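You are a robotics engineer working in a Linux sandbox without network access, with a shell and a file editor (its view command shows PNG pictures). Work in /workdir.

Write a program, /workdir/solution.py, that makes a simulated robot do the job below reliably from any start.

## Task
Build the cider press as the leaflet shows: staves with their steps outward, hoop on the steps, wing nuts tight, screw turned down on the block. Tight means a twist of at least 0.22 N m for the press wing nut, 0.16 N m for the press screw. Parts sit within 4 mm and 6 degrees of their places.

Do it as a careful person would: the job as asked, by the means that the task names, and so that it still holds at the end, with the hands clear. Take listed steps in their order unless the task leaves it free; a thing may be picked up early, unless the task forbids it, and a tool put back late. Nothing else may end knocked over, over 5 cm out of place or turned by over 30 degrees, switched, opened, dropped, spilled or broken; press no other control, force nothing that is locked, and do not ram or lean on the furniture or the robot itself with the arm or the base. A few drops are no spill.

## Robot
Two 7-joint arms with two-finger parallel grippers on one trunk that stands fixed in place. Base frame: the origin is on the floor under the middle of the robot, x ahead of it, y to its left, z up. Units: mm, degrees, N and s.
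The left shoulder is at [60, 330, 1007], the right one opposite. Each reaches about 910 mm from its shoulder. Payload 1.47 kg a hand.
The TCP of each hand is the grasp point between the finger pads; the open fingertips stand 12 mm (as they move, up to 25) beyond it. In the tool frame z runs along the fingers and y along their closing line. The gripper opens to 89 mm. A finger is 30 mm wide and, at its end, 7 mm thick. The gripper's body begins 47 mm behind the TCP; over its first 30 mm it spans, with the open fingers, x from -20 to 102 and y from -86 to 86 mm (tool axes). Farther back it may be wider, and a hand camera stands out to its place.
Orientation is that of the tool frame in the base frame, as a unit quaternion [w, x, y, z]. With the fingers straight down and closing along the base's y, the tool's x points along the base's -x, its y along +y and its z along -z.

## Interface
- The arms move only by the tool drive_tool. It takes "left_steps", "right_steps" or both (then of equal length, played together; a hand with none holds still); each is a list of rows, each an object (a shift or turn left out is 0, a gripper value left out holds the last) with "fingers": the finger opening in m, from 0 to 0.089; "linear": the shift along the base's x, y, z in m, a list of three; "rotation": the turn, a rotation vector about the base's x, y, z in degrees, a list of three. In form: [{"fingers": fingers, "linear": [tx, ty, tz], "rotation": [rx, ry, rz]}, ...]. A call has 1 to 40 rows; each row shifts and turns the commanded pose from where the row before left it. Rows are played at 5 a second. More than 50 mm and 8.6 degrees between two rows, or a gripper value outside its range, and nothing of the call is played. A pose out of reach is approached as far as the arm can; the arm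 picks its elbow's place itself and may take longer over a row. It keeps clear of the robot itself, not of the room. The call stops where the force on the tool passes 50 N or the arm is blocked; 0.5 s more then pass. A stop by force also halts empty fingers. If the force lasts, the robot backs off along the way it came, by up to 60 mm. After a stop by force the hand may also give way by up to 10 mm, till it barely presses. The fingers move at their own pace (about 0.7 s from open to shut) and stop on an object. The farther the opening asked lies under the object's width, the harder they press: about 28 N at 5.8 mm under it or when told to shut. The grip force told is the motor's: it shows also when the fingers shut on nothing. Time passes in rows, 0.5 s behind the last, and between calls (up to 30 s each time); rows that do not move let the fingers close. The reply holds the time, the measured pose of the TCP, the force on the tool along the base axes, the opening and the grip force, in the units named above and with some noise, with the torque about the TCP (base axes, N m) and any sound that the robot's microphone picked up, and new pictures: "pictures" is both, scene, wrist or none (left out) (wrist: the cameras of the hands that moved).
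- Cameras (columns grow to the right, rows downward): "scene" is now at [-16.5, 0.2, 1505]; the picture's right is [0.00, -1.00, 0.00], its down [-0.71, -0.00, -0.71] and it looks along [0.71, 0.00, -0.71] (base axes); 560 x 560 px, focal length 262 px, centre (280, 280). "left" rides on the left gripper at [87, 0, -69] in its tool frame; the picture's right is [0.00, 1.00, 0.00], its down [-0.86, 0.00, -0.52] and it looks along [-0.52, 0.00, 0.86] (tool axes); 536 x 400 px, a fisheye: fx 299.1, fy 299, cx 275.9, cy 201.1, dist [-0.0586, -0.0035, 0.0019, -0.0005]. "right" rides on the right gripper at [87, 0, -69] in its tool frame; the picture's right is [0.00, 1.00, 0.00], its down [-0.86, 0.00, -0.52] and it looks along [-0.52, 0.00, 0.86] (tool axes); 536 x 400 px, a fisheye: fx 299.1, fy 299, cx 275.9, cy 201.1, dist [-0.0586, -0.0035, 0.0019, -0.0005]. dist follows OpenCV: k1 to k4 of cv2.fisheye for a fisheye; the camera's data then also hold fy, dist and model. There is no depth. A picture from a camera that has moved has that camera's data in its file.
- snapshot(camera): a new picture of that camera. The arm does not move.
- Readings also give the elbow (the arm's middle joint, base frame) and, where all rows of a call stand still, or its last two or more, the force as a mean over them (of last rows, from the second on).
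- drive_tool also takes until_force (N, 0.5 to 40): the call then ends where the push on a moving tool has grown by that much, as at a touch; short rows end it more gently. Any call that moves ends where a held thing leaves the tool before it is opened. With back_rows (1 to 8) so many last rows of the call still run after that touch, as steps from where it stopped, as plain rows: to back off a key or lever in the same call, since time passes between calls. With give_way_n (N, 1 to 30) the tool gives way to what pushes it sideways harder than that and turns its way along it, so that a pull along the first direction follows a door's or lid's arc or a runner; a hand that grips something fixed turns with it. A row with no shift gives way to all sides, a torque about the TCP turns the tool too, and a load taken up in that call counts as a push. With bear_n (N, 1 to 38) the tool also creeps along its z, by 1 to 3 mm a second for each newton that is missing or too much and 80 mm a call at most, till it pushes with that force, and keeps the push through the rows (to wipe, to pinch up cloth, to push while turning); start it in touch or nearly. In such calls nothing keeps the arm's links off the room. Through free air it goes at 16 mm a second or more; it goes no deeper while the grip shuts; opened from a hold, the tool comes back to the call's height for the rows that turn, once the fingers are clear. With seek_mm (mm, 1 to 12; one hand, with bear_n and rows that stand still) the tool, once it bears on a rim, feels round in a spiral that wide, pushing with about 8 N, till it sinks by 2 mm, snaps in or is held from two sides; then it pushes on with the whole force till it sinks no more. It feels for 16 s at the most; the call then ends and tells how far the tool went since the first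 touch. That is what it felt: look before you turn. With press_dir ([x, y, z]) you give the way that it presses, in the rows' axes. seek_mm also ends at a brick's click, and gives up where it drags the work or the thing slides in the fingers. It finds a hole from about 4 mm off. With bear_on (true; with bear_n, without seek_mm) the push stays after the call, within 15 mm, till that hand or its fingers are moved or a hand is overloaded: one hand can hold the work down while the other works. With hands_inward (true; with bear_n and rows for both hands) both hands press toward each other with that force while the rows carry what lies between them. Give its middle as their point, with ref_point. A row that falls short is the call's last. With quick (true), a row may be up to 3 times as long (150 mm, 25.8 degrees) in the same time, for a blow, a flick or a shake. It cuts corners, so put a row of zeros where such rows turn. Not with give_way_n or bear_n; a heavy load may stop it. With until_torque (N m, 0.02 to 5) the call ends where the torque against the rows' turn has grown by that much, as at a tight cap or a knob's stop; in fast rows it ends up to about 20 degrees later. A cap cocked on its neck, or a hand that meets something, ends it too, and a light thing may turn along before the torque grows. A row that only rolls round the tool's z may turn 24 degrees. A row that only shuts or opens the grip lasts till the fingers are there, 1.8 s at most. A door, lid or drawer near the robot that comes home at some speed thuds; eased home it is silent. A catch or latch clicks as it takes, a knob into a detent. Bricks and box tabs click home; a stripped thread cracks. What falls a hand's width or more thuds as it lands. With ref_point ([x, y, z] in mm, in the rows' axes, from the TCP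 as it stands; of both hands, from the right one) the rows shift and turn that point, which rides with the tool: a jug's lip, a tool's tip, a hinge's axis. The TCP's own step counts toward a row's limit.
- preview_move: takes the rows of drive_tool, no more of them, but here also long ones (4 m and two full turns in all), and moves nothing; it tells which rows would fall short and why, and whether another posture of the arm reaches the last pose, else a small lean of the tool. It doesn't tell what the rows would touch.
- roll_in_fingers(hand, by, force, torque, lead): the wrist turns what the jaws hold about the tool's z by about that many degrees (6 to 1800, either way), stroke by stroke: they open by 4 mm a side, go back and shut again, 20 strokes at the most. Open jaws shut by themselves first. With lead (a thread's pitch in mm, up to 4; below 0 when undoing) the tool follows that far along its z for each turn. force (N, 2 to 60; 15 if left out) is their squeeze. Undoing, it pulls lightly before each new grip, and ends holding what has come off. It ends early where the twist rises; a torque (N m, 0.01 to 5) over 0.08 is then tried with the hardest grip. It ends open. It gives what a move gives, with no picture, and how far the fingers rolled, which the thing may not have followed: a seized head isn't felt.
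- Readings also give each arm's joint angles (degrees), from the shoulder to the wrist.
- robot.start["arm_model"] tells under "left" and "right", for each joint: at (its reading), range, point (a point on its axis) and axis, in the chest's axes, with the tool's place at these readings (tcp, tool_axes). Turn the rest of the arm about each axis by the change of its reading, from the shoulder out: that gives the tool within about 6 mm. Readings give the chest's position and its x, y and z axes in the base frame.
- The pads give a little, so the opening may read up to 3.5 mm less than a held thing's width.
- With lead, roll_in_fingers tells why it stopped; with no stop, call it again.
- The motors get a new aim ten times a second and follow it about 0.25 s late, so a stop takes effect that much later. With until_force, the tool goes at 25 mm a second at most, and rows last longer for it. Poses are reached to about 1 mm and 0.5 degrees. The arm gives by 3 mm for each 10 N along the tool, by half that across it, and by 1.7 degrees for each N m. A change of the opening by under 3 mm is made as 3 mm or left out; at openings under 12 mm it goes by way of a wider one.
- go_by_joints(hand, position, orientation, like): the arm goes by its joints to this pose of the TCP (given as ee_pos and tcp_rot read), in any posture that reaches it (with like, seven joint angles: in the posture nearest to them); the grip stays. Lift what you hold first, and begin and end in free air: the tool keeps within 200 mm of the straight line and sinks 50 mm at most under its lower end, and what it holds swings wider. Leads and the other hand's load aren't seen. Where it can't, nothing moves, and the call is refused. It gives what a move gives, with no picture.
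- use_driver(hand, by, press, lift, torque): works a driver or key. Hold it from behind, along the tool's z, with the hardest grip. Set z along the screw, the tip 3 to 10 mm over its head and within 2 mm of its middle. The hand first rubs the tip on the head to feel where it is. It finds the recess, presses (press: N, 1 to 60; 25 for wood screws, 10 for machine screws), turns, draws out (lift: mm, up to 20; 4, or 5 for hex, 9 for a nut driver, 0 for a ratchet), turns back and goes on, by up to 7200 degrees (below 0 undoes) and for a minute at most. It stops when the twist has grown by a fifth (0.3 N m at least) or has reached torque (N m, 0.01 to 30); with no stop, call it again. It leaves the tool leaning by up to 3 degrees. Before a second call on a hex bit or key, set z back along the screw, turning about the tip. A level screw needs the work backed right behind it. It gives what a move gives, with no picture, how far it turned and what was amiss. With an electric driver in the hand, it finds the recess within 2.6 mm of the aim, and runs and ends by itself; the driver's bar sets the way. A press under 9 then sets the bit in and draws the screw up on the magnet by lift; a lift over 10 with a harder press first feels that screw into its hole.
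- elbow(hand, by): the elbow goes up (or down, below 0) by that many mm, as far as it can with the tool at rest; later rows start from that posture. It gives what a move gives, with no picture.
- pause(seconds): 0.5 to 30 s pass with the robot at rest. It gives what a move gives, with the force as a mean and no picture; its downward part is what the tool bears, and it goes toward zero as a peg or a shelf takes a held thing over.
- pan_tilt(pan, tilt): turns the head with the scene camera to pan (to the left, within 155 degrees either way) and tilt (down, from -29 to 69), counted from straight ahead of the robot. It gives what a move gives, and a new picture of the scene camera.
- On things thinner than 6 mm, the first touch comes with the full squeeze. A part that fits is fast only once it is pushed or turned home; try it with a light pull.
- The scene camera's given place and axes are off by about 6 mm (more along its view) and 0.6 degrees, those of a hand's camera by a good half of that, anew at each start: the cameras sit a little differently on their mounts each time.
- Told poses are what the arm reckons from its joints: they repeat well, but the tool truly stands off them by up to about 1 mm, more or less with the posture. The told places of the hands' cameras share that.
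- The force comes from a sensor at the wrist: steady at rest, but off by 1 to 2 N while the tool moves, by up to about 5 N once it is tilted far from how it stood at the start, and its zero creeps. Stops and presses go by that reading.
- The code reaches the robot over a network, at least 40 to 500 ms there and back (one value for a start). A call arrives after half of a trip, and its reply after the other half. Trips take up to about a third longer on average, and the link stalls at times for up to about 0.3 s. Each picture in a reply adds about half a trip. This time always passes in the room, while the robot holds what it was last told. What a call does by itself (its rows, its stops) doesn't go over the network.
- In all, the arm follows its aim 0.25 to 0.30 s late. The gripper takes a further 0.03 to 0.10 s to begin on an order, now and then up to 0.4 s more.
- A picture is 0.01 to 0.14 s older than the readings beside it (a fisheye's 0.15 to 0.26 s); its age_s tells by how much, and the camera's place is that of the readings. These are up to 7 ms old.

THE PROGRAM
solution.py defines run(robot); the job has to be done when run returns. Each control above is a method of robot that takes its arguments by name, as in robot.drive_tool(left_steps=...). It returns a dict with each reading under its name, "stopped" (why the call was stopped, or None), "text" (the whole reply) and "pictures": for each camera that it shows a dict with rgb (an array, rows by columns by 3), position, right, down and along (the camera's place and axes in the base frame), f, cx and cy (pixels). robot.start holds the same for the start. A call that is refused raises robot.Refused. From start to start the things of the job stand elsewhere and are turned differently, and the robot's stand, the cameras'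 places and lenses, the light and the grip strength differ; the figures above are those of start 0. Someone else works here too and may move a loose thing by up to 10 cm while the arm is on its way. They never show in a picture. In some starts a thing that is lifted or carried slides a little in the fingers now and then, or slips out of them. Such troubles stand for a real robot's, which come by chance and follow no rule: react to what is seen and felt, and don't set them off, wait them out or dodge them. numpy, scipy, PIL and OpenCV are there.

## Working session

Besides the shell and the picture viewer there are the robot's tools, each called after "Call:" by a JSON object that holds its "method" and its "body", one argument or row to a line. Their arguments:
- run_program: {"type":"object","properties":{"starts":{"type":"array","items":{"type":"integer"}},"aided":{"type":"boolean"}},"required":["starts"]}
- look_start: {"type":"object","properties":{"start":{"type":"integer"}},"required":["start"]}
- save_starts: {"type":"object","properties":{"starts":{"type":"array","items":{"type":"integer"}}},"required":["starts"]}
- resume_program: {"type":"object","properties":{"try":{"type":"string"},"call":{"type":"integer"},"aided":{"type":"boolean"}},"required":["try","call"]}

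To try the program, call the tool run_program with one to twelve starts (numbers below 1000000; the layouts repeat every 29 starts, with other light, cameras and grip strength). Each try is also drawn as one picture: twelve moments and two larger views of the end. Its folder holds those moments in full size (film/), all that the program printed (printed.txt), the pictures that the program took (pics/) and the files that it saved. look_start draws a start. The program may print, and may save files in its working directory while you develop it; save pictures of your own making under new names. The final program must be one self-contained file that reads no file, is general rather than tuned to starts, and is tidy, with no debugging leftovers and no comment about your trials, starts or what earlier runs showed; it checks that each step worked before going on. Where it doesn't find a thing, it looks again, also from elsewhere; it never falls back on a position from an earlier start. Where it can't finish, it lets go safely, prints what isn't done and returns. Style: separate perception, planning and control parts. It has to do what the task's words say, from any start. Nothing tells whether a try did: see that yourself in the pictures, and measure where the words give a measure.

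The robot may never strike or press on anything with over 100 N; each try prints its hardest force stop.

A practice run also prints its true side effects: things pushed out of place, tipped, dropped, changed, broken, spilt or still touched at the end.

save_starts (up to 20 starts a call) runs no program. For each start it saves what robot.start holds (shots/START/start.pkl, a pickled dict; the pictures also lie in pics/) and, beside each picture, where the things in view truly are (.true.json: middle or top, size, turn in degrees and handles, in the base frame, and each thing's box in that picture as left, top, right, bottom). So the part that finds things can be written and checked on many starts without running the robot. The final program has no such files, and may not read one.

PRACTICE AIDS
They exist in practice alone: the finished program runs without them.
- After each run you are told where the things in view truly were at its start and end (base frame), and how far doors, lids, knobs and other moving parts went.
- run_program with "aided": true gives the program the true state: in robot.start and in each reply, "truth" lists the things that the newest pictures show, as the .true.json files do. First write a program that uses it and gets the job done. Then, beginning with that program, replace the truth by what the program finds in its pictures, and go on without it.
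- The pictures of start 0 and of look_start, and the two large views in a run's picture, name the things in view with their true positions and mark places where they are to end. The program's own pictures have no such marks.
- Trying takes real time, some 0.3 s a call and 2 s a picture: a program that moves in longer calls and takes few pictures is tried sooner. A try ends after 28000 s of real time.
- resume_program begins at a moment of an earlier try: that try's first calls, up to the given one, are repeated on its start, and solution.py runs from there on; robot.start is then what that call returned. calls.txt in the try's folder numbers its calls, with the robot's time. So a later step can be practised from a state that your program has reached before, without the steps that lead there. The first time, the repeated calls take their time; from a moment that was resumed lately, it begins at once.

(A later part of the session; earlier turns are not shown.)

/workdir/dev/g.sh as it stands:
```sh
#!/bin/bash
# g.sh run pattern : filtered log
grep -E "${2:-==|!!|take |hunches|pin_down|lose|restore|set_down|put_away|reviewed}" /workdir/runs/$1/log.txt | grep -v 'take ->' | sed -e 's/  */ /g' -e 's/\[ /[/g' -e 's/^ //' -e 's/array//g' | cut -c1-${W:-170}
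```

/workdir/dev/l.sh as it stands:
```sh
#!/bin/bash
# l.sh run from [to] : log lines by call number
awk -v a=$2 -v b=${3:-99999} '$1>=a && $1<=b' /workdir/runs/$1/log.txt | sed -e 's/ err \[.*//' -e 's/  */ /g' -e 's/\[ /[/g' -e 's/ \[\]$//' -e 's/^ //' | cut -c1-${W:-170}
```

Call:
{"method": "run_program", "body": {
  "starts": [71,58,30,34,41,35,36,46,47,48]
}}

```text
start 71: the program ran to its end; ended at 2142 s after 1052 calls; force stops 0; side effects: none; picture: runs/032_start71/film.png
truly, at the start (base frame, mm): oak stave middle [557.0, 277.0, 806.0], turned -94.0 degrees; oak stave middle [602.0, 274.0, 806.0], turned -94.0 degrees; oak stave middle [648.0, 271.0, 806.0], turned -94.0 degrees; oak stave middle [553.0, 225.0, 806.0], turned -94.0 degrees; oak stave middle [599.0, 222.0, 806.0], turned -94.0 degrees; oak stave middle [645.0, 219.0, 806.0], turned -94.0 degrees; oak stave middle [584.0, -224.0, 806.0], turned -82.0 degrees; oak stave middle [630.0, -218.0, 806.0], turned -82.0 degrees; oak stave middle [675.0, -212.0, 806.0], turned -82.0 degrees; oak stave middle [591.0, -276.0, 806.0], turned -82.0 degrees; oak stave middle [637.0, -269.0, 806.0], turned -82.0 degrees; oak stave middle [682.0, -263.0, 806.0], turned -82.0 degrees; basket hoop middle [779.0, 347.0, 751.0], turned -85.0 degrees; pressing block middle [809.0, -259.0, 805.0], turned -95.0 degrees; crossbeam middle [607.0, -1.0, 753.0], turned -90.0 degrees; brass collar middle [534.0, 384.0, 744.0], turned -116.0 degrees
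truly, at the end (base frame, mm): oak stave middle [806.0, 45.0, 820.0], turned 120.0 degrees; oak stave middle [710.0, -51.0, 820.0], turned -30.0 degrees; oak stave middle [745.0, -60.0, 820.0], turned 0.0 degrees; oak stave middle [815.0, 10.0, 820.0], turned 90.0 degrees; oak stave middle [806.0, -25.0, 820.0], turned 60.0 degrees; oak stave middle [780.0, 70.0, 820.0], turned 150.0 degrees; oak stave middle [685.0, -26.0, 820.0], turned -60.0 degrees; oak stave middle [684.0, 44.0, 820.0], turned -120.0 degrees; oak stave middle [745.0, 79.0, 820.0], turned 180.0 degrees; oak stave middle [674.0, 10.0, 820.0], turned -90.0 degrees; oak stave middle [780.0, -51.0, 820.0], turned 30.0 degrees; oak stave middle [710.0, 71.0, 820.0], turned -150.0 degrees; basket hoop middle [745.0, 10.0, 866.0], turned -90.0 degrees; pressing block middle [745.0, 12.0, 845.0], turned -65.0 degrees; crossbeam middle [745.0, 10.0, 943.0], turned -90.0 degrees; brass collar middle [746.0, 132.0, 960.0], turned -117.0 degrees
the press is built
[]

start 58: the program ran to its end; ended at 2038 s after 1029 calls; force stops 0; side effects: none; picture: runs/032_start58/film.png
truly, at the start (base frame, mm): oak stave middle [565.0, 287.0, 806.0], turned -88.0 degrees; oak stave middle [611.0, 289.0, 806.0], turned -88.0 degrees; oak stave middle [657.0, 290.0, 806.0], turned -88.0 degrees; oak stave middle [567.0, 235.0, 806.0], turned -88.0 degrees; oak stave middle [613.0, 237.0, 806.0], turned -88.0 degrees; oak stave middle [659.0, 238.0, 806.0], turned -88.0 degrees; oak stave middle [574.0, -209.0, 806.0], turned -89.0 degrees; oak stave middle [620.0, -208.0, 806.0], turned -89.0 degrees; oak stave middle [666.0, -207.0, 806.0], turned -89.0 degrees; oak stave middle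 [575.0, -261.0, 806.0], turned -89.0 degrees; oak stave middle [621.0, -260.0, 806.0], turned -89.0 degrees; oak stave middle [667.0, -259.0, 806.0], turned -89.0 degrees; basket hoop middle [781.0, 311.0, 751.0], turned -91.0 degrees; pressing block middle [862.0, -224.0, 805.0], turned -91.0 degrees; crossbeam middle [570.0, 21.0, 753.0], turned -96.0 degrees; brass collar middle [678.0, 446.0, 744.0], turned -93.0 degrees
truly, at the end (base frame, mm): oak stave middle [805.0, -25.0, 820.0], turned 60.0 degrees; oak stave middle [684.0, -25.0, 820.0], turned -61.0 degrees; oak stave middle [745.0, -61.0, 820.0], turned 0.0 degrees; oak stave middle [815.0, 10.0, 820.0], turned 90.0 degrees; oak stave middle [710.0, -51.0, 820.0], turned -30.0 degrees; oak stave middle [780.0, 70.0, 820.0], turned 150.0 degrees; oak stave middle [806.0, 44.0, 820.0], turned 120.0 degrees; oak stave middle [685.0, 45.0, 820.0], turned -120.0 degrees; oak stave middle [745.0, 79.0, 820.0], turned -180.0 degrees; oak stave middle [675.0, 10.0, 820.0], turned -90.0 degrees; oak stave middle [780.0, -51.0, 820.0], turned 29.0 degrees; oak stave middle [710.0, 70.0, 820.0], turned -150.0 degrees; basket hoop middle [744.0, 10.0, 866.0], turned -90.0 degrees; pressing block middle [745.0, 11.0, 845.0], turned -91.0 degrees; crossbeam middle [745.0, 10.0, 943.0], turned -90.0 degrees; brass collar middle [746.0, 132.0, 960.0], turned 133.0 degrees
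the press is built
[]

start 30: the program ran to its end; ended at 2018 s after 1038 calls; force stops 0; side effects: none; picture: runs/032_start30/film.png
truly, at the start (base frame, mm): oak stave middle [551.0, 302.0, 806.0], turned -92.0 degrees; oak stave middle [597.0, 301.0, 806.0], turned -92.0 degrees; oak stave middle [643.0, 299.0, 806.0], turned -92.0 degrees; oak stave middle [549.0, 250.0, 806.0], turned -92.0 degrees; oak stave middle [595.0, 249.0, 806.0], turned -92.0 degrees; oak stave middle [641.0, 247.0, 806.0], turned -92.0 degrees; oak stave middle [599.0, -189.0, 806.0], turned -113.0 degrees; oak stave middle [642.0, -208.0, 806.0], turned -113.0 degrees; oak stave middle [684.0, -226.0, 806.0], turned -113.0 degrees; oak stave middle [579.0, -237.0, 806.0], turned -113.0 degrees; oak stave middle [621.0, -255.0, 806.0], turned -113.0 degrees; oak stave middle [663.0, -274.0, 806.0], turned -113.0 degrees; basket hoop middle [793.0, 288.0, 751.0], turned -92.0 degrees; pressing block middle [803.0, -237.0, 805.0], turned -86.0 degrees; crossbeam middle [558.0, 33.0, 753.0], turned -101.0 degrees; brass collar middle [582.0, 400.0, 744.0], turned -59.0 degrees
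truly, at the end (base frame, mm): oak stave middle [806.0, -25.0, 820.0], turned 60.0 degrees; oak stave middle [675.0, 9.0, 820.0], turned -90.0 degrees; oak stave middle [710.0, -51.0, 820.0], turned -30.0 degrees; oak stave middle [815.0, 9.0, 820.0], turned 90.0 degrees; oak stave middle [685.0, -26.0, 820.0], turned -60.0 degrees; oak stave middle [780.0, 70.0, 820.0], turned 150.0 degrees; oak stave middle [685.0, 45.0, 820.0], turned -120.0 degrees; oak stave middle [745.0, 80.0, 820.0], turned 180.0 degrees; oak stave middle [709.0, 70.0, 820.0], turned -150.0 degrees; oak stave middle [806.0, 45.0, 820.0], turned 120.0 degrees; oak stave middle [745.0, -60.0, 820.0], turned 0.0 degrees; oak stave middle [780.0, -51.0, 820.0], turned 31.0 degrees; basket hoop middle [745.0, 10.0, 866.0], turned -90.0 degrees; pressing block middle [746.0, 11.0, 845.0], turned -29.0 degrees; crossbeam middle [746.0, 9.0, 943.0], turned -90.0 degrees; brass collar middle [746.0, 131.0, 960.0], turned -104.0 degrees
the press is built
[]

start 34: the program ran to its end; ended at 3115 s after 1556 calls; force stops 0; side effects: none; picture: runs/032_start34/film.png
truly, at the start (base frame, mm): oak stave middle [546.0, 286.0, 806.0], turned -82.0 degrees; oak stave middle [592.0, 293.0, 806.0], turned -82.0 degrees; oak stave middle [637.0, 300.0, 806.0], turned -82.0 degrees; oak stave middle [554.0, 235.0, 806.0], turned -82.0 degrees; oak stave middle [599.0, 242.0, 806.0], turned -82.0 degrees; oak stave middle [645.0, 248.0, 806.0], turned -82.0 degrees; oak stave middle [572.0, -191.0, 806.0], turned -112.0 degrees; oak stave middle [615.0, -209.0, 806.0], turned -112.0 degrees; oak stave middle [658.0, -226.0, 806.0], turned -112.0 degrees; oak stave middle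 [553.0, -239.0, 806.0], turned -112.0 degrees; oak stave middle [595.0, -257.0, 806.0], turned -112.0 degrees; oak stave middle [638.0, -274.0, 806.0], turned -112.0 degrees; basket hoop middle [854.0, 333.0, 751.0], turned -70.0 degrees; pressing block middle [775.0, -221.0, 805.0], turned -86.0 degrees; crossbeam middle [562.0, 21.0, 753.0], turned -93.0 degrees; brass collar middle [681.0, 438.0, 744.0], turned -108.0 degrees
truly, at the end (base frame, mm): oak stave middle [806.0, -26.0, 820.0], turned 60.0 degrees; oak stave middle [684.0, -25.0, 820.0], turned -60.0 degrees; oak stave middle [745.0, -60.0, 820.0], turned 0.0 degrees; oak stave middle [815.0, 10.0, 820.0], turned 90.0 degrees; oak stave middle [710.0, -51.0, 820.0], turned -30.0 degrees; oak stave middle [780.0, 70.0, 820.0], turned 150.0 degrees; oak stave middle [806.0, 45.0, 820.0], turned 119.0 degrees; oak stave middle [711.0, 70.0, 820.0], turned -150.0 degrees; oak stave middle [745.0, 80.0, 820.0], turned -180.0 degrees; oak stave middle [675.0, 9.0, 820.0], turned -90.0 degrees; oak stave middle [780.0, -51.0, 820.0], turned 30.0 degrees; oak stave middle [685.0, 45.0, 820.0], turned -120.0 degrees; basket hoop middle [744.0, 10.0, 866.0], turned -90.0 degrees; pressing block middle [746.0, 10.0, 845.0], turned -41.0 degrees; crossbeam middle [746.0, 9.0, 943.0], turned -90.0 degrees; brass collar middle [745.0, 131.0, 960.0], turned -128.0 degrees
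the press is built
['1:stave does not sit in its plac', '13:block is no longer where it wa', '14:crossbeam does not sit in its ', '14:crossbeam is stuck', '14:crossbeam is stuck', '14:crossbeam is stuck', '18:right arm fell short']

start 41: the program ran to its end; ended at 2190 s after 1163 calls; force stops 0; side effects: none; picture: runs/032_start41/film.png
truly, at the start (base frame, mm): oak stave middle [567.0, 270.0, 806.0], turned -92.0 degrees; oak stave middle [613.0, 268.0, 806.0], turned -92.0 degrees; oak stave middle [658.0, 266.0, 806.0], turned -92.0 degrees; oak stave middle [564.0, 218.0, 806.0], turned -92.0 degrees; oak stave middle [610.0, 216.0, 806.0], turned -92.0 degrees; oak stave middle [656.0, 214.0, 806.0], turned -92.0 degrees; oak stave middle [570.0, -201.0, 806.0], turned -88.0 degrees; oak stave middle [616.0, -199.0, 806.0], turned -88.0 degrees; oak stave middle [662.0, -197.0, 806.0], turned -88.0 degrees; oak stave middle [572.0, -253.0, 806.0], turned -88.0 degrees; oak stave middle [618.0, -251.0, 806.0], turned -88.0 degrees; oak stave middle [664.0, -249.0, 806.0], turned -88.0 degrees; basket hoop middle [832.0, 290.0, 751.0], turned -84.0 degrees; pressing block middle [810.0, -230.0, 805.0], turned -106.0 degrees; crossbeam middle [566.0, 15.0, 753.0], turned -78.0 degrees; brass collar middle [558.0, 399.0, 744.0], turned -78.0 degrees
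truly, at the end (base frame, mm): oak stave middle [806.0, -26.0, 820.0], turned 60.0 degrees; oak stave middle [685.0, -25.0, 820.0], turned -60.0 degrees; oak stave middle [745.0, -60.0, 820.0], turned 0.0 degrees; oak stave middle [815.0, 10.0, 820.0], turned 90.0 degrees; oak stave middle [711.0, -51.0, 820.0], turned -30.0 degrees; oak stave middle [780.0, 70.0, 820.0], turned 150.0 degrees; oak stave middle [806.0, 45.0, 820.0], turned 120.0 degrees; oak stave middle [684.0, 45.0, 820.0], turned -120.0 degrees; oak stave middle [745.0, 80.0, 820.0], turned 180.0 degrees; oak stave middle [675.0, 9.0, 820.0], turned -90.0 degrees; oak stave middle [780.0, -51.0, 820.0], turned 30.0 degrees; oak stave middle [710.0, 70.0, 820.0], turned -150.0 degrees; basket hoop middle [745.0, 9.0, 866.0], turned -89.0 degrees; pressing block middle [745.0, 11.0, 845.0], turned -93.0 degrees; crossbeam middle [745.0, 9.0, 943.0], turned -90.0 degrees; brass collar middle [745.0, 132.0, 960.0], turned -64.0 degrees
the press is built
['18:right arm fell short']

start 35: the program ran to its end; ended at 3000 s after 1245 calls; force stops 1, the hardest at 50 N; side effects: none; picture: runs/032_start35/film.png
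truly, at the start (base frame, mm): oak stave middle [565.0, 287.0, 806.0], turned -109.0 degrees; oak stave middle [608.0, 272.0, 806.0], turned -109.0 degrees; oak stave middle [652.0, 257.0, 806.0], turned -109.0 degrees; oak stave middle [548.0, 237.0, 806.0], turned -109.0 degrees; oak stave middle [592.0, 223.0, 806.0], turned -109.0 degrees; oak stave middle [635.0, 208.0, 806.0], turned -109.0 degrees; oak stave middle [558.0, -206.0, 806.0], turned -105.0 degrees; oak stave middle [603.0, -218.0, 806.0], turned -105.0 degrees; oak stave middle [647.0, -229.0, 806.0], turned -105.0 degrees; oak stave middle [545.0, -256.0, 806.0], turned -105.0 degrees; oak stave middle [589.0, -268.0, 806.0], turned -105.0 degrees; oak stave middle [634.0, -280.0, 806.0], turned -105.0 degrees; basket hoop middle [851.0, 314.0, 751.0], turned -79.0 degrees; pressing block middle [782.0, -247.0, 805.0], turned -96.0 degrees; crossbeam middle [584.0, 11.0, 753.0], turned -100.0 degrees; brass collar middle [534.0, 402.0, 744.0], turned -77.0 degrees
truly, at the end (base frame, mm): oak stave middle [805.0, -25.0, 820.0], turned 60.0 degrees; oak stave middle [745.0, -60.0, 820.0], turned 0.0 degrees; oak stave middle [710.0, 70.0, 820.0], turned -150.0 degrees; oak stave middle [710.0, -51.0, 820.0], turned -30.0 degrees; oak stave middle [685.0, -25.0, 820.0], turned -60.0 degrees; oak stave middle [780.0, 70.0, 820.0], turned 151.0 degrees; oak stave middle [908.0, -10.0, 747.0], turned -175.0 degrees; oak stave middle [685.0, 44.0, 820.0], turned -120.0 degrees; oak stave middle [745.0, 80.0, 820.0], turned 180.0 degrees; oak stave middle [815.0, 10.0, 820.0], turned 90.0 degrees; oak stave middle [806.0, 45.0, 820.0], turned 120.0 degrees; oak stave middle [780.0, -51.0,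 820.0], turned 30.0 degrees; basket hoop middle [851.0, 314.0, 751.0], turned -79.0 degrees; pressing block middle [782.0, -247.0, 805.0], turned -96.0 degrees; crossbeam middle [584.0, 11.0, 753.0], turned -100.0 degrees; brass collar middle [534.0, 402.0, 744.0], turned -77.0 degrees
not done: stave, hoop, block, crossbeam, collar, collar, wing nut, wing nut, screw
['0:stave is not where it was set ', '8:stave slipped out of the finge', '8:tave can be brought to its pla', '8:tave can be brought to its pla', '8:stave had to be pushed out int', '8:left arm was held up on its wa', '11:tave can be brought to its pla', '11:tave can be brought to its pla', '11:tave can be brought to its pla', '11:tave can be brought to its pla', '11:tave can be brought to its pla', '11:tave can be brought to its pla']

start 36: the program ran to its end; ended at 2342 s after 1087 calls; force stops 0; side effects: none; picture: runs/032_start36/film.png
truly, at the start (base frame, mm): oak stave middle [577.0, 296.0, 806.0], turned -90.0 degrees; oak stave middle [623.0, 296.0, 806.0], turned -90.0 degrees; oak stave middle [669.0, 296.0, 806.0], turned -90.0 degrees; oak stave middle [577.0, 244.0, 806.0], turned -90.0 degrees; oak stave middle [623.0, 244.0, 806.0], turned -90.0 degrees; oak stave middle [669.0, 244.0, 806.0], turned -90.0 degrees; oak stave middle [560.0, -171.0, 806.0], turned -96.0 degrees; oak stave middle [606.0, -176.0, 806.0], turned -96.0 degrees; oak stave middle [652.0, -181.0, 806.0], turned -96.0 degrees; oak stave middle [555.0, -223.0, 806.0], turned -96.0 degrees; oak stave middle [601.0, -228.0, 806.0], turned -96.0 degrees; oak stave middle [646.0, -233.0, 806.0], turned -96.0 degrees; basket hoop middle [799.0, 317.0, 751.0], turned -93.0 degrees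; pressing block middle [811.0, -242.0, 805.0], turned -59.0 degrees; crossbeam middle [557.0, 39.0, 753.0], turned -88.0 degrees; brass collar middle [568.0, 357.0, 744.0], turned -102.0 degrees
truly, at the end (base frame, mm): oak stave middle [805.0, -25.0, 820.0], turned 60.0 degrees; oak stave middle [710.0, -51.0, 820.0], turned -30.0 degrees; oak stave middle [709.0, 71.0, 820.0], turned -150.0 degrees; oak stave middle [815.0, 10.0, 820.0], turned 90.0 degrees; oak stave middle [745.0, -60.0, 820.0], turned 0.0 degrees; oak stave middle [780.0, 71.0, 820.0], turned 151.0 degrees; oak stave middle [806.0, 45.0, 820.0], turned 120.0 degrees; oak stave middle [780.0, -51.0, 820.0], turned 30.0 degrees; oak stave middle [745.0, 80.0, 820.0], turned -180.0 degrees; oak stave middle [675.0, 10.0, 820.0], turned -90.0 degrees; oak stave middle [684.0, -25.0, 820.0], turned -60.0 degrees; oak stave middle [684.0, 45.0, 820.0], turned -120.0 degrees; basket hoop middle [744.0, 9.0, 866.0], turned -98.0 degrees; pressing block middle [744.0, 11.0, 845.0], turned -28.0 degrees; crossbeam middle [744.0, 10.0, 943.0], turned -90.0 degrees; brass collar middle [744.0, 132.0, 960.0], turned -172.0 degrees
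the press is built
[]

start 46: the program ran to its end; ended at 2194 s after 1081 calls; force stops 0; side effects: none; picture: runs/032_start46/film.png
truly, at the start (base frame, mm): oak stave middle [541.0, 274.0, 806.0], turned -88.0 degrees; oak stave middle [587.0, 275.0, 806.0], turned -88.0 degrees; oak stave middle [633.0, 277.0, 806.0], turned -88.0 degrees; oak stave middle [543.0, 222.0, 806.0], turned -88.0 degrees; oak stave middle [589.0, 224.0, 806.0], turned -88.0 degrees; oak stave middle [635.0, 225.0, 806.0], turned -88.0 degrees; oak stave middle [590.0, -208.0, 806.0], turned -82.0 degrees; oak stave middle [635.0, -202.0, 806.0], turned -82.0 degrees; oak stave middle [681.0, -196.0, 806.0], turned -82.0 degrees; oak stave middle [596.0, -260.0, 806.0], turned -82.0 degrees; oak stave middle [642.0, -254.0, 806.0], turned -82.0 degrees; oak stave middle [688.0, -248.0, 806.0], turned -82.0 degrees; basket hoop middle [765.0, 339.0, 751.0], turned -96.0 degrees; pressing block middle [801.0, -222.0, 805.0], turned -92.0 degrees; crossbeam middle [580.0, 32.0, 753.0], turned -89.0 degrees; brass collar middle [543.0, 341.0, 744.0], turned -92.0 degrees
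truly, at the end (base frame, mm): oak stave middle [805.0, 45.0, 820.0], turned 120.0 degrees; oak stave middle [685.0, -25.0, 820.0], turned -60.0 degrees; oak stave middle [745.0, -61.0, 820.0], turned 0.0 degrees; oak stave middle [815.0, 10.0, 820.0], turned 89.0 degrees; oak stave middle [806.0, -26.0, 820.0], turned 60.0 degrees; oak stave middle [780.0, 70.0, 820.0], turned 150.0 degrees; oak stave middle [710.0, -51.0, 820.0], turned -30.0 degrees; oak stave middle [684.0, 45.0, 820.0], turned -121.0 degrees; oak stave middle [745.0, 79.0, 820.0], turned 180.0 degrees; oak stave middle [675.0, 10.0, 820.0], turned -90.0 degrees; oak stave middle [780.0, -51.0, 820.0], turned 30.0 degrees; oak stave middle [710.0, 70.0, 820.0], turned -150.0 degrees; basket hoop middle [745.0, 10.0, 866.0], turned -90.0 degrees; pressing block middle [745.0, 10.0, 845.0], turned -68.0 degrees; crossbeam middle [744.0, 9.0, 943.0], turned -90.0 degrees; brass collar middle [745.0, 132.0, 960.0], turned -173.0 degrees
the press is built
[]

start 47: the program ran to its end; ended at 2392 s after 1277 calls; force stops 0; side effects: none; picture: runs/032_start47/film.png
truly, at the start (base frame, mm): oak stave middle [557.0, 300.0, 806.0], turned -96.0 degrees; oak stave middle [603.0, 295.0, 806.0], turned -96.0 degrees; oak stave middle [648.0, 291.0, 806.0], turned -96.0 degrees; oak stave middle [552.0, 248.0, 806.0], turned -96.0 degrees; oak stave middle [597.0, 244.0, 806.0], turned -96.0 degrees; oak stave middle [643.0, 239.0, 806.0], turned -96.0 degrees; oak stave middle [545.0, -190.0, 806.0], turned -96.0 degrees; oak stave middle [591.0, -195.0, 806.0], turned -96.0 degrees; oak stave middle [636.0, -200.0, 806.0], turned -96.0 degrees; oak stave middle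 [540.0, -242.0, 806.0], turned -96.0 degrees; oak stave middle [585.0, -247.0, 806.0], turned -96.0 degrees; oak stave middle [631.0, -252.0, 806.0], turned -96.0 degrees; basket hoop middle [784.0, 285.0, 751.0], turned -87.0 degrees; pressing block middle [776.0, -220.0, 805.0], turned -91.0 degrees; crossbeam middle [528.0, 5.0, 753.0], turned -89.0 degrees; brass collar middle [627.0, 422.0, 744.0], turned -95.0 degrees
truly, at the end (base frame, mm): oak stave middle [685.0, -25.0, 820.0], turned -60.0 degrees; oak stave middle [710.0, -51.0, 820.0], turned -30.0 degrees; oak stave middle [710.0, 71.0, 820.0], turned -150.0 degrees; oak stave middle [806.0, -25.0, 820.0], turned 61.0 degrees; oak stave middle [745.0, -60.0, 820.0], turned 0.0 degrees; oak stave middle [780.0, 71.0, 820.0], turned 150.0 degrees; oak stave middle [815.0, 10.0, 820.0], turned 90.0 degrees; oak stave middle [780.0, -50.0, 820.0], turned 30.0 degrees; oak stave middle [745.0, 80.0, 820.0], turned -180.0 degrees; oak stave middle [806.0, 45.0, 820.0], turned 119.0 degrees; oak stave middle [675.0, 10.0, 820.0], turned -90.0 degrees; oak stave middle [684.0, 45.0, 820.0], turned -120.0 degrees; basket hoop middle [746.0, 11.0, 866.0], turned -86.0 degrees; pressing block middle [745.0, 10.0, 845.0], turned -60.0 degrees; crossbeam middle [745.0, 11.0, 943.0], turned -90.0 degrees; brass collar middle [745.0, 131.0, 960.0], turned 98.0 degrees
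the press is built
['12:hoop slipped out of the finger', '18:right arm fell short']

start 48: the program ran to its end; ended at 2522 s after 1282 calls; force stops 0; side effects: none; picture: runs/032_start48/film.png
truly, at the start (base frame, mm): oak stave middle [559.0, 281.0, 806.0], turned -90.0 degrees; oak stave middle [605.0, 281.0, 806.0], turned -90.0 degrees; oak stave middle [651.0, 280.0, 806.0], turned -90.0 degrees; oak stave middle [559.0, 229.0, 806.0], turned -90.0 degrees; oak stave middle [605.0, 229.0, 806.0], turned -90.0 degrees; oak stave middle [651.0, 228.0, 806.0], turned -90.0 degrees; oak stave middle [552.0, -198.0, 806.0], turned -100.0 degrees; oak stave middle [598.0, -206.0, 806.0], turned -100.0 degrees; oak stave middle [643.0, -214.0, 806.0], turned -100.0 degrees; oak stave middle [543.0, -249.0, 806.0], turned -100.0 degrees; oak stave middle [589.0, -257.0, 806.0], turned -100.0 degrees; oak stave middle [634.0, -265.0, 806.0], turned -100.0 degrees; basket hoop middle [769.0, 357.0, 751.0], turned -89.0 degrees; pressing block middle [844.0, -261.0, 805.0], turned -93.0 degrees; crossbeam middle [563.0, -3.0, 753.0], turned -75.0 degrees; brass collar middle [595.0, 371.0, 744.0], turned -121.0 degrees
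truly, at the end (base frame, mm): oak stave middle [684.0, -26.0, 820.0], turned -60.0 degrees; oak stave middle [710.0, -51.0, 820.0], turned -30.0 degrees; oak stave middle [745.0, -60.0, 820.0], turned 0.0 degrees; oak stave middle [806.0, -25.0, 820.0], turned 59.0 degrees; oak stave middle [710.0, 70.0, 820.0], turned -150.0 degrees; oak stave middle [780.0, 70.0, 820.0], turned 150.0 degrees; oak stave middle [816.0, 9.0, 820.0], turned 90.0 degrees; oak stave middle [780.0, -51.0, 820.0], turned 31.0 degrees; oak stave middle [745.0, 79.0, 820.0], turned -180.0 degrees; oak stave middle [806.0, 45.0, 820.0], turned 120.0 degrees; oak stave middle [675.0, 10.0, 820.0], turned -90.0 degrees; oak stave middle [684.0, 44.0, 820.0], turned -120.0 degrees; basket hoop middle [746.0, 8.0, 866.0], turned -90.0 degrees; pressing block middle [746.0, 11.0, 845.0], turned -77.0 degrees; crossbeam middle [746.0, 9.0, 943.0], turned -90.0 degrees; brass collar middle [745.0, 131.0, 960.0], turned -151.0 degrees
the press is built
['1:stave does not go in', '1:stave is not where it was set ']
```

```bash
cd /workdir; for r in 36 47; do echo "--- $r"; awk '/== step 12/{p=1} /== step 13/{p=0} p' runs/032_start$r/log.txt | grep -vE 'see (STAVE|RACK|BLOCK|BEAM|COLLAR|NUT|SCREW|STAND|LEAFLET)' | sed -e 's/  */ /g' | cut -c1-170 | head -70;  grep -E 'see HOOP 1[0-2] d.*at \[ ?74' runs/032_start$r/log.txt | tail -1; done
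```

```text
--- 36
 463 1033 == step 12 HOOP real 1178
 464 1033 can_make -> True
 464 1033 take hoop left [797.3 317.8 751.5] lean0 to [743.9 10.3 856.5] e24 h-65>-70 tilt25>25 w5 drop18 st551/568 real 1220
 468 1062 see HOOP 1 d [ 1.4 1.2 1. -0. 0.1 -0.7] s0.75 a0.74 n719
 470 1067 > l [729.2 292. 778.2] F [-1.1, -0.9, 0.3] M [0.15, -0.15, 0.09] w 23.7 []
 472 1070 > l [728.3 292.2 798.6] F [-1.2, -0.8, -0.6] M [0.14, -0.06, 0.08] w 4.8 []
 475 1074 see HOOP 1 d [ 2.7 -0.1 -0.4 -0.1 -0.2 1.6] s0.81 a0.62 n789
 475 1074 check_load -> held [-3.7 0.1 -0.2]
 475 1074 take -> w 4.8 q [-154. -53. 138. 81. 65. 64. -103.]
 476 1074 carry [803. 304. 793.] [838. 190. 981.] [848. 148. 983.] [828. 76. 935.] [784. 19. 904.]
 480 1093 see HOOP 1 d [ 2.5 -0.1 -0. -0.2 -0.2 1.6] s0.85 a0.66 n791
 480 1093 check_load -> held [-3.5 0.1 -0.5]
 480 1093 see PRESS 1 d [ 1. 0.7 0.5 -0. -0. 0. ] s0.94 a0.66 n410
 484 1100 > l [673.7 -10.1 911.1] F [-1.3, -0.5, -0.9] M [0.07, -0.07, 0.09] w 4.8 []
 484 1100 enter -> True h17.6
 484 1100 lower -> h17.6
 486 1104 > l [674.5 -9.7 956.2] F [-0.8, -0.6, 0.5] M [0.14, -0.1, 0.05] w 24.0 []
 487 1105 see HOOP 1 d [-1.2 -0.3 0.1 -0.1 0.3 0.5] s0.79 a0.52 n537
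 487 1105 see HOOP 1 d [-1. -0.3 -0.5 0.3 -1.4 0.3] s0.36 a0.35 n614
 487 1105 see HOOP 1 d [ -1.9 0.2 -17.5 0.4 0.4 -2.5] s0.77 a0.63 n539
 487 1105 set_down -> [-1.2 -0.4 0.1 -0.1 0.3 -2.6]
1084  2326    see HOOP 12 d [-1.1 -0.2 -1.7  0.3  0.4  0.4] s0.58 a0.67 n2821 at [742.9  10.1 865.8] lean0
--- 47
 468 935 == step 12 HOOP real 1210
 469 935 can_make -> True
 469 935 take hoop left [783.9 285.6 751.6] lean0 to [744.5 11. 856.6] e24 h-67>-70 tilt25>25 w5 drop18 st539/569 real 1264
 473 965 see HOOP 1 d [-0.5 0.8 0.1 -0. 0.1 0. ] s0.77 a0.83 n702
 475 968 > l [712.9 261.6 777.1] F [0.7, 0.5, 0.2] M [-0.06, 0.1, -0.03] w 23.6 []
 477 971 > l [712.3 261.4 796.4] F [0.6, 0.8, -1.3] M [-0.14, 0.19, -0.05] w 4.4 []
 480 974 see HOOP 1 d [ 2.2 0.1 -0.5 0.5 0.1 1.3] s0.86 a0.66 n739
 480 974 check_load -> held [-3.1 -0.1 0.6]
 480 974 take -> w 4.4 q [-32. 50. 41. 91. -10. 40. -65.]
 481 974 carry [789. 276. 795.] [830. 198. 963.] [ 834. 162. 1023.] [ 825. 79. 1011.] [774. 26. 940.] [744. 11. 899.]
 482 983 > l [738.8 211.8 913.9] F [0.9, 0.5, 0.6] M [-0.05, 0.13, -0.05] w 0.0 ['stopped in r: the held thing left the tool; the commanded p']
 482 983 !! set_down Dropped('the hoop slipped out of the fingers')
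 482 983 !! TROUBLE Dropped('the hoop slipped out of the fingers')
 482 983 lose HOOP [811.1 234.2 893.1]
 482 983 == review real 1300
 483 986 > l [737.6 210.3 958.6] F [1.1, 0.4, -0.3] M [-0.09, 0.12, -0.05] w 0.0 []
 541 1079 pin_down HOOP (array([769.3, 256.7, 751.4]), 'lean0 s0.67 q0.58') 19s
 541 1079 restore HOOP [769.3 256.7 751.4] lean0
 541 1079 reviewed; lost []
 541 1079 == step 12 HOOP real 1406
 542 1079 can_make -> True
 542 1079 take hoop left [769.3 256.7 751.6] lean0 to [744.5 11. 856.6] e24 h58>40 tilt25>25 w5 drop18 st527/587 real 1471
 546 1116 see HOOP 1 d [ 1. 0.2 0.3 0. 0. -0.2] s0.72 a0.86 n722
 548 1120 > l [705.7 292.9 777.2] F [0.8, 0.1, 0.1] M [-0.01, 0.11, 0.04] w 23.6 []
 550 1122 > l [705.1 292.7 809.8] F [0.6, 0.3, -1.5] M [0.03, 0.17, 0.02] w 4.0 []
 553 1126 see HOOP 1 d [ 2.2 -0.5 1.1 1.3 0.1 -2.4] s0.85 a0.69 n754
 553 1126 check_load -> held [-2.2 0.5 -0.6]
 553 1126 take -> w 4.0 q [ 59. 69. -71. 91. 50. 52. 42.]
 554 1126 carry [767. 260. 801.] [719. 253. 996.] [ 710. 84. 1024.] [ 690. 59. 1010.] [731. 18. 925.] [744. 11. 899.]
 558 1146 see HOOP 1 d [-5. -1.1 8.1 2.5 -1.8 1.9] s0.79 a0.72 n698
 558 1146 see HOOP 1 d [-5. -1. 8.3 4. -1.8 -1.3] s0.88 a0.78 n697
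 558 1146 see HOOP 1 d [-1.7 -0.9 1.1 4. -1.8 -1.3] s0.87 a0.78 n694
 558 1146 see HOOP 1 d [ 1.6 -0.7 -6. 3.5 -1.9 -0.5] s0.84 a0.78 n696
 558 1146 see HOOP 1 d [ 5.2 -0.9 -12.2 3.1 -2.7 -2. ] s0.68 a0.76 n701
 558 1146 see HOOP 1 d [-3.9 -3.6 -0.8 2.3 -2.7 1.8] s0.34 a0.56 n614
 558 1146 see HOOP 1 d [-5. -1.1 8.2 3.2 -1.8 0.5] s0.81 a0.76 n698
 558 1146 see HOOP 1 d [-0.8 -1. -0.9 2.3 -1.8 2.2] s0.79 a0.72 n697
 558 1146 check_load -> held [ 5. 1.1 -7.7]
 558 1146 see PRESS 1 d [ 1.2 -0.4 -0.6 -0. -0. 0. ] s0.94 a0.64 n501
 562 1153 > l [693.3 66.1 914.8] F [1.3, 0.0, -1.1] M [0.11, 0.23, 0.06] w 3.2 []
 562 1153 enter -> True h17.5
 562 1153 lower -> h17.5
 564 1157 > l [690.6 68.6 960.6] F [0.8, 0.5, 0.2] M [-0.06, 0.12, 0.01] w 24.0 []
 565 1158 see HOOP 1 d [ 0.6 1.4 0.1 0. -0.3 1. ] s0.70 a0.74 n529
 565 1158 see HOOP 1 d [-0.1 1.7 1.2 -1.1 -3.2 -2. ] s0.36 a0.40 n631
 565 1158 see HOOP 1 d [ -0.9 1.9 -15.4 1.2 -0.4 -1.9] s0.59 a0.59 n547
 565 1158 set_down -> [ 0.6 1.4 0.1 0. -0.3 1. ]
1274  2375    see HOOP 12 d [ 0.4  1.4 -0.8 -0.   0.1  4. ] s0.70 a0.80 n2918 at [745.   12.4 866.9] lean0
```

```bash
cd /workdir && W=190 dev/g.sh 032_start35 '== step|!!|take |hunches|pin_down|lose|restore|put_away|reviewed|push|can_make -> False' | sed -n 1,200p | awk '/== step 8/{p=1} p' | head -90
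```

```text
413 1003 == step 8 STAVE real 1173
417 1012 take stave left [592.5 220.5 806.3] lean0 to [744.9 -60.2 760.3] e20 h-109>0 tilt35>35 w8 drop0 st517/597 real 1181
430 1048 !! set_down Dropped('the stave slipped out of the fingers')
430 1048 !! TROUBLE Dropped('the stave slipped out of the fingers')
430 1048 lose STAVE [742.2 -47.5 870.8]
490 1159 pin_down STAVE (([741.6, 7.2, 786.7]), 'lean90 s0.76 q0.64') 55s
490 1159 restore STAVE [741.6 7.2 786.7] lean90
490 1159 reviewed; lost []
490 1159 == step 8 STAVE real 1363
490 1159 !! TROUBLE Trouble('no stave can be brought to its place')
530 1261 lose STAVE [907.5 -8.8 747.3]
530 1261 lose STAVE [741.6 7.2 786.7]
530 1261 hunches STAVE [([910., -9., 747.]), ([745., 2., 788.]), ([885., -15., 789.]), ([728., 37., 823.])] 16s
548 1314 pin_down STAVE (([907.4, -9.5, 747. ]), 'lean90 s0.80 q0.74') 17s
548 1314 restore STAVE [907.4 -9.5 747. ] lean90
566 1358 pin_down STAVE (([741.2, 7.9, 786.9]), 'lean90 s0.88 q0.73') 23s
566 1358 restore STAVE [741.2 7.9 786.9] lean90
566 1358 reviewed; lost []
566 1358 == step 8 STAVE real 1702
566 1358 !! TROUBLE Trouble('no stave can be brought to its place')
606 1458 lose STAVE [908.2 -9.6 746. ]
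606 1458 lose STAVE [741.2 7.9 786.9]
606 1458 hunches STAVE [([907., -9., 747.]), ([743., 2., 788.]), ([727., -21., 831.]), ([723., 31., 833.])] 11s
624 1512 pin_down STAVE (([907.2, -9.6, 747.3]), 'lean90 s0.83 q0.77') 19s
624 1512 restore STAVE [907.2 -9.6 747.3] lean90
642 1565 pin_down STAVE (([740.8, 8. , 786.9]), 'lean90 s0.69 q0.59') 21s
642 1565 restore STAVE [740.8 8. 786.9] lean90
642 1565 reviewed; lost []
642 1565 == step 8 STAVE real 1966
643 1565 push left [740.8 8. 786.9] [766. 8. 811. 4. 2. -25.] [743. -31. 811. 4. 2. -25.]
649 1609 !! TROUBLE Trouble('the stave had to be pushed out into the open')
653 1620 !! TROUBLE Trouble('the left arm was held up on its way')
691 1688 lose STAVE [721.1 -19.3 787.2]
709 1740 pin_down STAVE (([723.3, 2.7, 787.1]), 'lean90 s0.67 q0.60') 17s
709 1740 restore STAVE [723.3 2.7 787.1] lean90
709 1740 reviewed; lost []
709 1740 == step 8 STAVE real 2203
713 1778 take stave right [723.3 2.7 787.1] lean90 to [580.8 -425.1 747.3] e0 h-96>114 tilt-15>-15 w28 drop0 st633/450 real 2351
737 1839 == step 8 STAVE real 2398
741 1849 take stave left [608.6 272. 806.3] lean0 to [744.9 -60.2 760.3] e20 h-108>0 tilt35>35 w8 drop0 st539/597 real 2403
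766 1909 == step 9 STAVE real 2447
767 1909 take stave left [550.7 236.6 805.3] lean0 to [709.9 -50.8 760.3] e20 h-108>-30 tilt35>35 w8 drop0 st476/543 real 2448
792 1962 == step 10 STAVE real 2485
796 1980 take stave right [605.7 -478.3 747.4] lean90 to [605. -480. 740.3] e0 h-66>-30 tilt0>90 w28 drop0 st502/314 real 2500
821 2026 == step 10 STAVE real 2531
822 2026 take stave right [603.6 -479.7 800.3] lean0 to [684.3 -25.2 760.3] e20 h-29>30 tilt17>17 w28 drop14 st436/576 real 2534
846 2078 == step 11 STAVE real 2566
846 2078 !! TROUBLE Trouble('no stave can be brought to its place')
888 2154 lose STAVE [907.2 -9.6 747.3]
888 2154 hunches STAVE [([912., -9., 746.]), ([887., -20., 788.])] 10s
906 2202 pin_down STAVE (([907.6, -10.8, 747.1]), 'lean90 s0.75 q0.68') 14s
906 2202 restore STAVE [907.6 -10.8 747.1] lean90
906 2202 reviewed; lost []
906 2202 == step 11 STAVE real 2654
906 2202 !! TROUBLE Trouble('no stave can be brought to its place')
946 2289 lose STAVE [907.6 -10.8 747.3]
946 2289 hunches STAVE [([911., -10., 745.]), ([889., 12., 784.]), ([885., -38., 789.]), ([945., -508., 789.])] 11s
964 2338 pin_down STAVE (([906.9, -9.1, 747.1]), 'lean90 s0.83 q0.75') 14s
964 2338 restore STAVE [906.9 -9.1 747.1] lean90
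964 2338 reviewed; lost []
964 2338 == step 11 STAVE real 2746
964 2338 !! TROUBLE Trouble('no stave can be brought to its place')
998 2415 lose STAVE [906.9 -9.1 747.3]
998 2415 hunches STAVE [([910., -12., 745.]), ([887., 1., 790.])] 8s
1016 2458 pin_down STAVE (([907.1, -9.3, 747.2]), 'lean90 s0.82 q0.76') 13s
1016 2458 restore STAVE [907.1 -9.3 747.2] lean90
1016 2458 reviewed; lost []
1016 2458 == step 11 STAVE real 2825
1016 2458 !! TROUBLE Trouble('no stave can be brought to its place')
1053 2543 lose STAVE [908.2 -9.8 745.8]
1053 2543 hunches STAVE [([910., -9., 746.]), ([889., -34., 784.]), ([991., -561., 745.]), ([946., -505., 786.])] 9s
1071 2588 pin_down STAVE (([907.5, -9.3, 747. ]), 'lean90 s0.81 q0.75') 13s
1071 2588 restore STAVE [907.5 -9.3 747. ] lean90
1071 2588 reviewed; lost []
1071 2588 == step 11 STAVE real 2910
1071 2588 !! TROUBLE Trouble('no stave can be brought to its place')
1108 2669 lose STAVE [907.5 -9.3 747.3]
1108 2669 hunches STAVE [([911., -9., 746.]), ([885., 6., 788.])] 8s
1126 2713 pin_down STAVE (([907.1, -9.1, 747.2]), 'lean90 s0.81 q0.75') 13s
1126 2713 restore STAVE [907.1 -9.1 747.2] lean90
1126 2713 reviewed; lost []
1126 2713 == step 11 STAVE real 2986
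1126 2713 !! TROUBLE Trouble('no stave can be brought to its place')
1166 2796 lose STAVE [907.1 -9.1 747.3]
1166 2796 hunches STAVE [([910., -12., 746.]), ([881., -9., 789.])] 10s
1184 2841 pin_down STAVE (([907.4, -10.3, 747.2]), 'lean90 s0.81 q0.76') 13s
1184 2841 restore STAVE [907.4 -10.3 747.2] lean90
1184 2841 reviewed; lost []
1184 2841 == step 11 STAVE real 3067
1184 2841 !! TROUBLE Trouble('no stave can be brought to its place')
```

```bash
cd /workdir && W=200 dev/l.sh 032_start35 42 100 | grep -v 'see \(HOOP\|BLOCK\|BEAM\|COLLAR\|NUT\|SCREW\|STAND\|LEAFLET\|FULL\)' | grep -v 'restore' | head -60; echo ......; W=200 dev/l.sh 032_start35 643 654
```

```text
42 90 see ? 12 d [1.1 1.3 -0. -0. -0. 0.1] s0.69 a0.90 n3537 at [596.1 -242.5 803.3] lean0
42 90 see ? 12 d [1.2 1.2 0. 0. 0. 0.1] s0.60 a0.89 n3400 at [596.2 -242.6 803.3] lean0
42 90 see ? 12 d [0.6 5.9 -0. 0. -0. 4. ] s0.77 a0.82 n3413 at [599.9 247. 803.3] lean0
42 90 see ? 12 d [0.7 5.9 -0. 0. 0. 4. ] s0.64 a0.79 n3573 at [600. 246.9 803.3] lean0
42 90 see ? 12 d [1.1 1.3 -0. -0. -0. 0.1] s0.69 a0.90 n3537 at [596.1 -242.5 803.3] lean0
42 90 see ? 12 d [1.2 1.2 0. 0. 0. 0.1] s0.60 a0.89 n3400 at [596.2 -242.6 803.3] lean0
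42 90 see ? 12 d [6.7 -2.6 -0. -0. 0. -2.5] s0.11 a0.52 n4319 at [786.2 -246.4 803.3] lean0
42 90 see ? 12 d [-3.1 -5.1 -0. 0. -0. -1.9] s0.13 a0.50 n4656 at [776.4 -257.5 803.3] lean0
42 90 see ? 12 d [0.5 0.2 0. 0. -0. 1.7] s0.83 a0.81 n1255 at [736.9 -392.3 797.3] lean0
42 90 see ? 12 d [3.4 0.2 0. 0. 0. -3.7] s0.71 a0.73 n1242 at [737. -392.3 797.3] lean0
42 90 == step 0 STAVE real 266
43 90 can_make -> True
43 90 take stave right [558.3 -205.6 806.3] lean0 to [814.9 9.8 760.3] e20 h165>0 tilt40>40 w28 drop0 st612/618 real 279
47 131 see ? 1 d [-0.2 1.6 -0.4 -0.1 -0.1 -0. ] s0.80 a0.97 n434
47 131 see STAVE 1 d [0.2 -0. 0. -0. -0. -0.1] s0.59 a1.00 n88
49 135 > r [567.1 -205.4 865. ] F [0.1, 0.2, -0.2] M [-0.02, 0.01, 0.03] w 42.4
51 139 > r [567.2 -205.3 891.4] F [0.1, 0.1, -0.3] M [-0.01, 0.0, 0.02] w 27.9
54 143 see STAVE 1 d [-0.5 -0.2 1.1 0.1 0.1 0. ] s0.32 a0.97 n116
54 143 see STAVE 1 d [-7.6 -3. 8.8 1.2 0.9 0.7] s0.61 a0.99 n119
54 143 see STAVE 1 d [-3.2 -2.8 3.6 1.2 1. 0.5] s0.61 a0.99 n115
54 143 see STAVE 1 d [1.3 -2.8 -1.8 1.4 1.1 0.5] s0.66 a0.99 n112
54 143 see STAVE 1 d [-3.1 1.2 -2.2 -0. -4.2 -0.6] s0.72 a0.97 n80
54 143 see STAVE 1 d [0. 1.4 -6.1 -0.2 -4.1 -0.4] s0.67 a0.97 n79
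54 143 see STAVE 1 d [-8.6 -3.3 10. 1.6 1. 0.5] s0.61 a0.99 n113
54 143 see STAVE 1 d [-10.3 3. 6. -0.8 -4.4 -1.6] s0.73 a0.97 n87
54 143 check_load -> held [17.5 -2.9 -13.9]
55 145 > r [567. -206. 919.] F [-0.3, 0.5, -0.4] M [-0.05, -0.03, 0.05] w 27.9
55 145 take -> w 27.9 q [18. 50. -23. 55. 28. 116. -165.]
56 145 carry [567. -198. 780.] [599. -160. 798.] [667. -146. 846.] [708. -96. 870.] [759. -40. 825.] [815. 10. 798.]
61 171 see STAVE 1 d [-4. -0.1 -2.6 0.2 -2.2 -0.2] s0.79 a0.47 n62
61 171 check_load -> held [17.5 -2.9 -13.9]
61 171 see PRESS 1 d [-0.1 -0. 0.1 0. -0. 0. ] s0.93 a0.59 n424
65 179 > r [798.6 8.7 910.1] F [0.0, 0.1, 0.3] M [-0.02, 0.04, -0.02] w 27.9
65 179 enter -> True h9.8
66 181 > r [798.7 8.8 910.1] F [0.1, 0.1, 1.0] M [0.01, 0.0, -0.01] w 27.9 ['stopped in r): the force on the tool changed by as much as ']
69 185 > r [798.9 8.9 910.2] F [0.2, 0.4, 0.9] M [-0.02, 0.0, -0.03] w 27.9 ['stopped in r): the force on the tool changed by as much as ']
72 189 > r [798.4 9.1 910.2] F [0.2, 0.4, 1.3] M [-0.04, 0.03, -0.04] w 27.9 ['stopped in r): the force on the tool changed by as much as ']
75 193 > r [798.8 9.2 910.1] F [0.7, 0.2, 1.0] M [-0.01, 0.0, -0.01] w 27.9 ['stopped in r): the force on the tool changed by as much as ']
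78 197 > r [799.3 9.4 910.1] F [1.3, 0.2, 0.9] M [0.01, -0.09, 0.0] w 27.9 ['stopped in r): the force on the tool changed by as much as ']
80 200 lower -> h9.9
82 204 > r [798.6 8.6 956.2] F [0.3, 0.5, 0.4] M [-0.04, 0.07, -0.04] w 42.0
83 206 see STAVE 1 d [0.7 -0.5 0.1 0.1 0.8 0. ] s0.26 a0.00 n53
83 206 see STAVE 1 d [-9.7 -0.1 3. -0. 10.4 -0.3] s0.62 a0.00 n67
83 206 !! set_down Trouble('the stave is not where it was set down')
83 206 !! TROUBLE Trouble('the stave is not where it was set down')
83 206 == review real 365
84 209 > r [798.8 6.7 1000.3] F [0.0, 0.2, -0.1] M [-0.02, -0.02, -0.02] w 42.0
......
643 1565 can_make -> True
643 1565 push left [740.8 8. 786.9] [766. 8. 811. 4. 2. -25.] [743. -31. 811. 4. 2. -25.]
647 1605 > l [766.5 8.6 810.1] F [-1.1, 0.3, 0.0] M [-0.05, -0.15, -0.02] w 0.0
648 1608 > l [743.3 -31.1 811. ] F [-1.4, 0.5, -0.4] M [-0.06, -0.19, -0.03] w 0.0
649 1609 !! TROUBLE Trouble('the stave had to be pushed out into the open')
649 1609 == review real 2092
650 1612 > l [746. -27. 856.1] F [-0.9, 0.2, -0.4] M [-0.03, -0.13, 0.0] w 0.0
653 1620 > l [707.7 41.5 889.9] F [-1.0, 0.9, 0.0] M [-0.09, -0.13, -0.04] w 86.1 ['stops so far: 1, the hardest at 50 N', 'stopped in r): the force on the tool passed its limit at 50']
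653 1620 !! TROUBLE Trouble('the left arm was held up on its way')
653 1620 == review real 2098
654 1623 > l [708.1 42.2 934.2] F [-1.2, 0.3, -0.3] M [-0.04, -0.16, -0.01] w 86.1 ['stops so far: 1, the hardest at 50 N']
```

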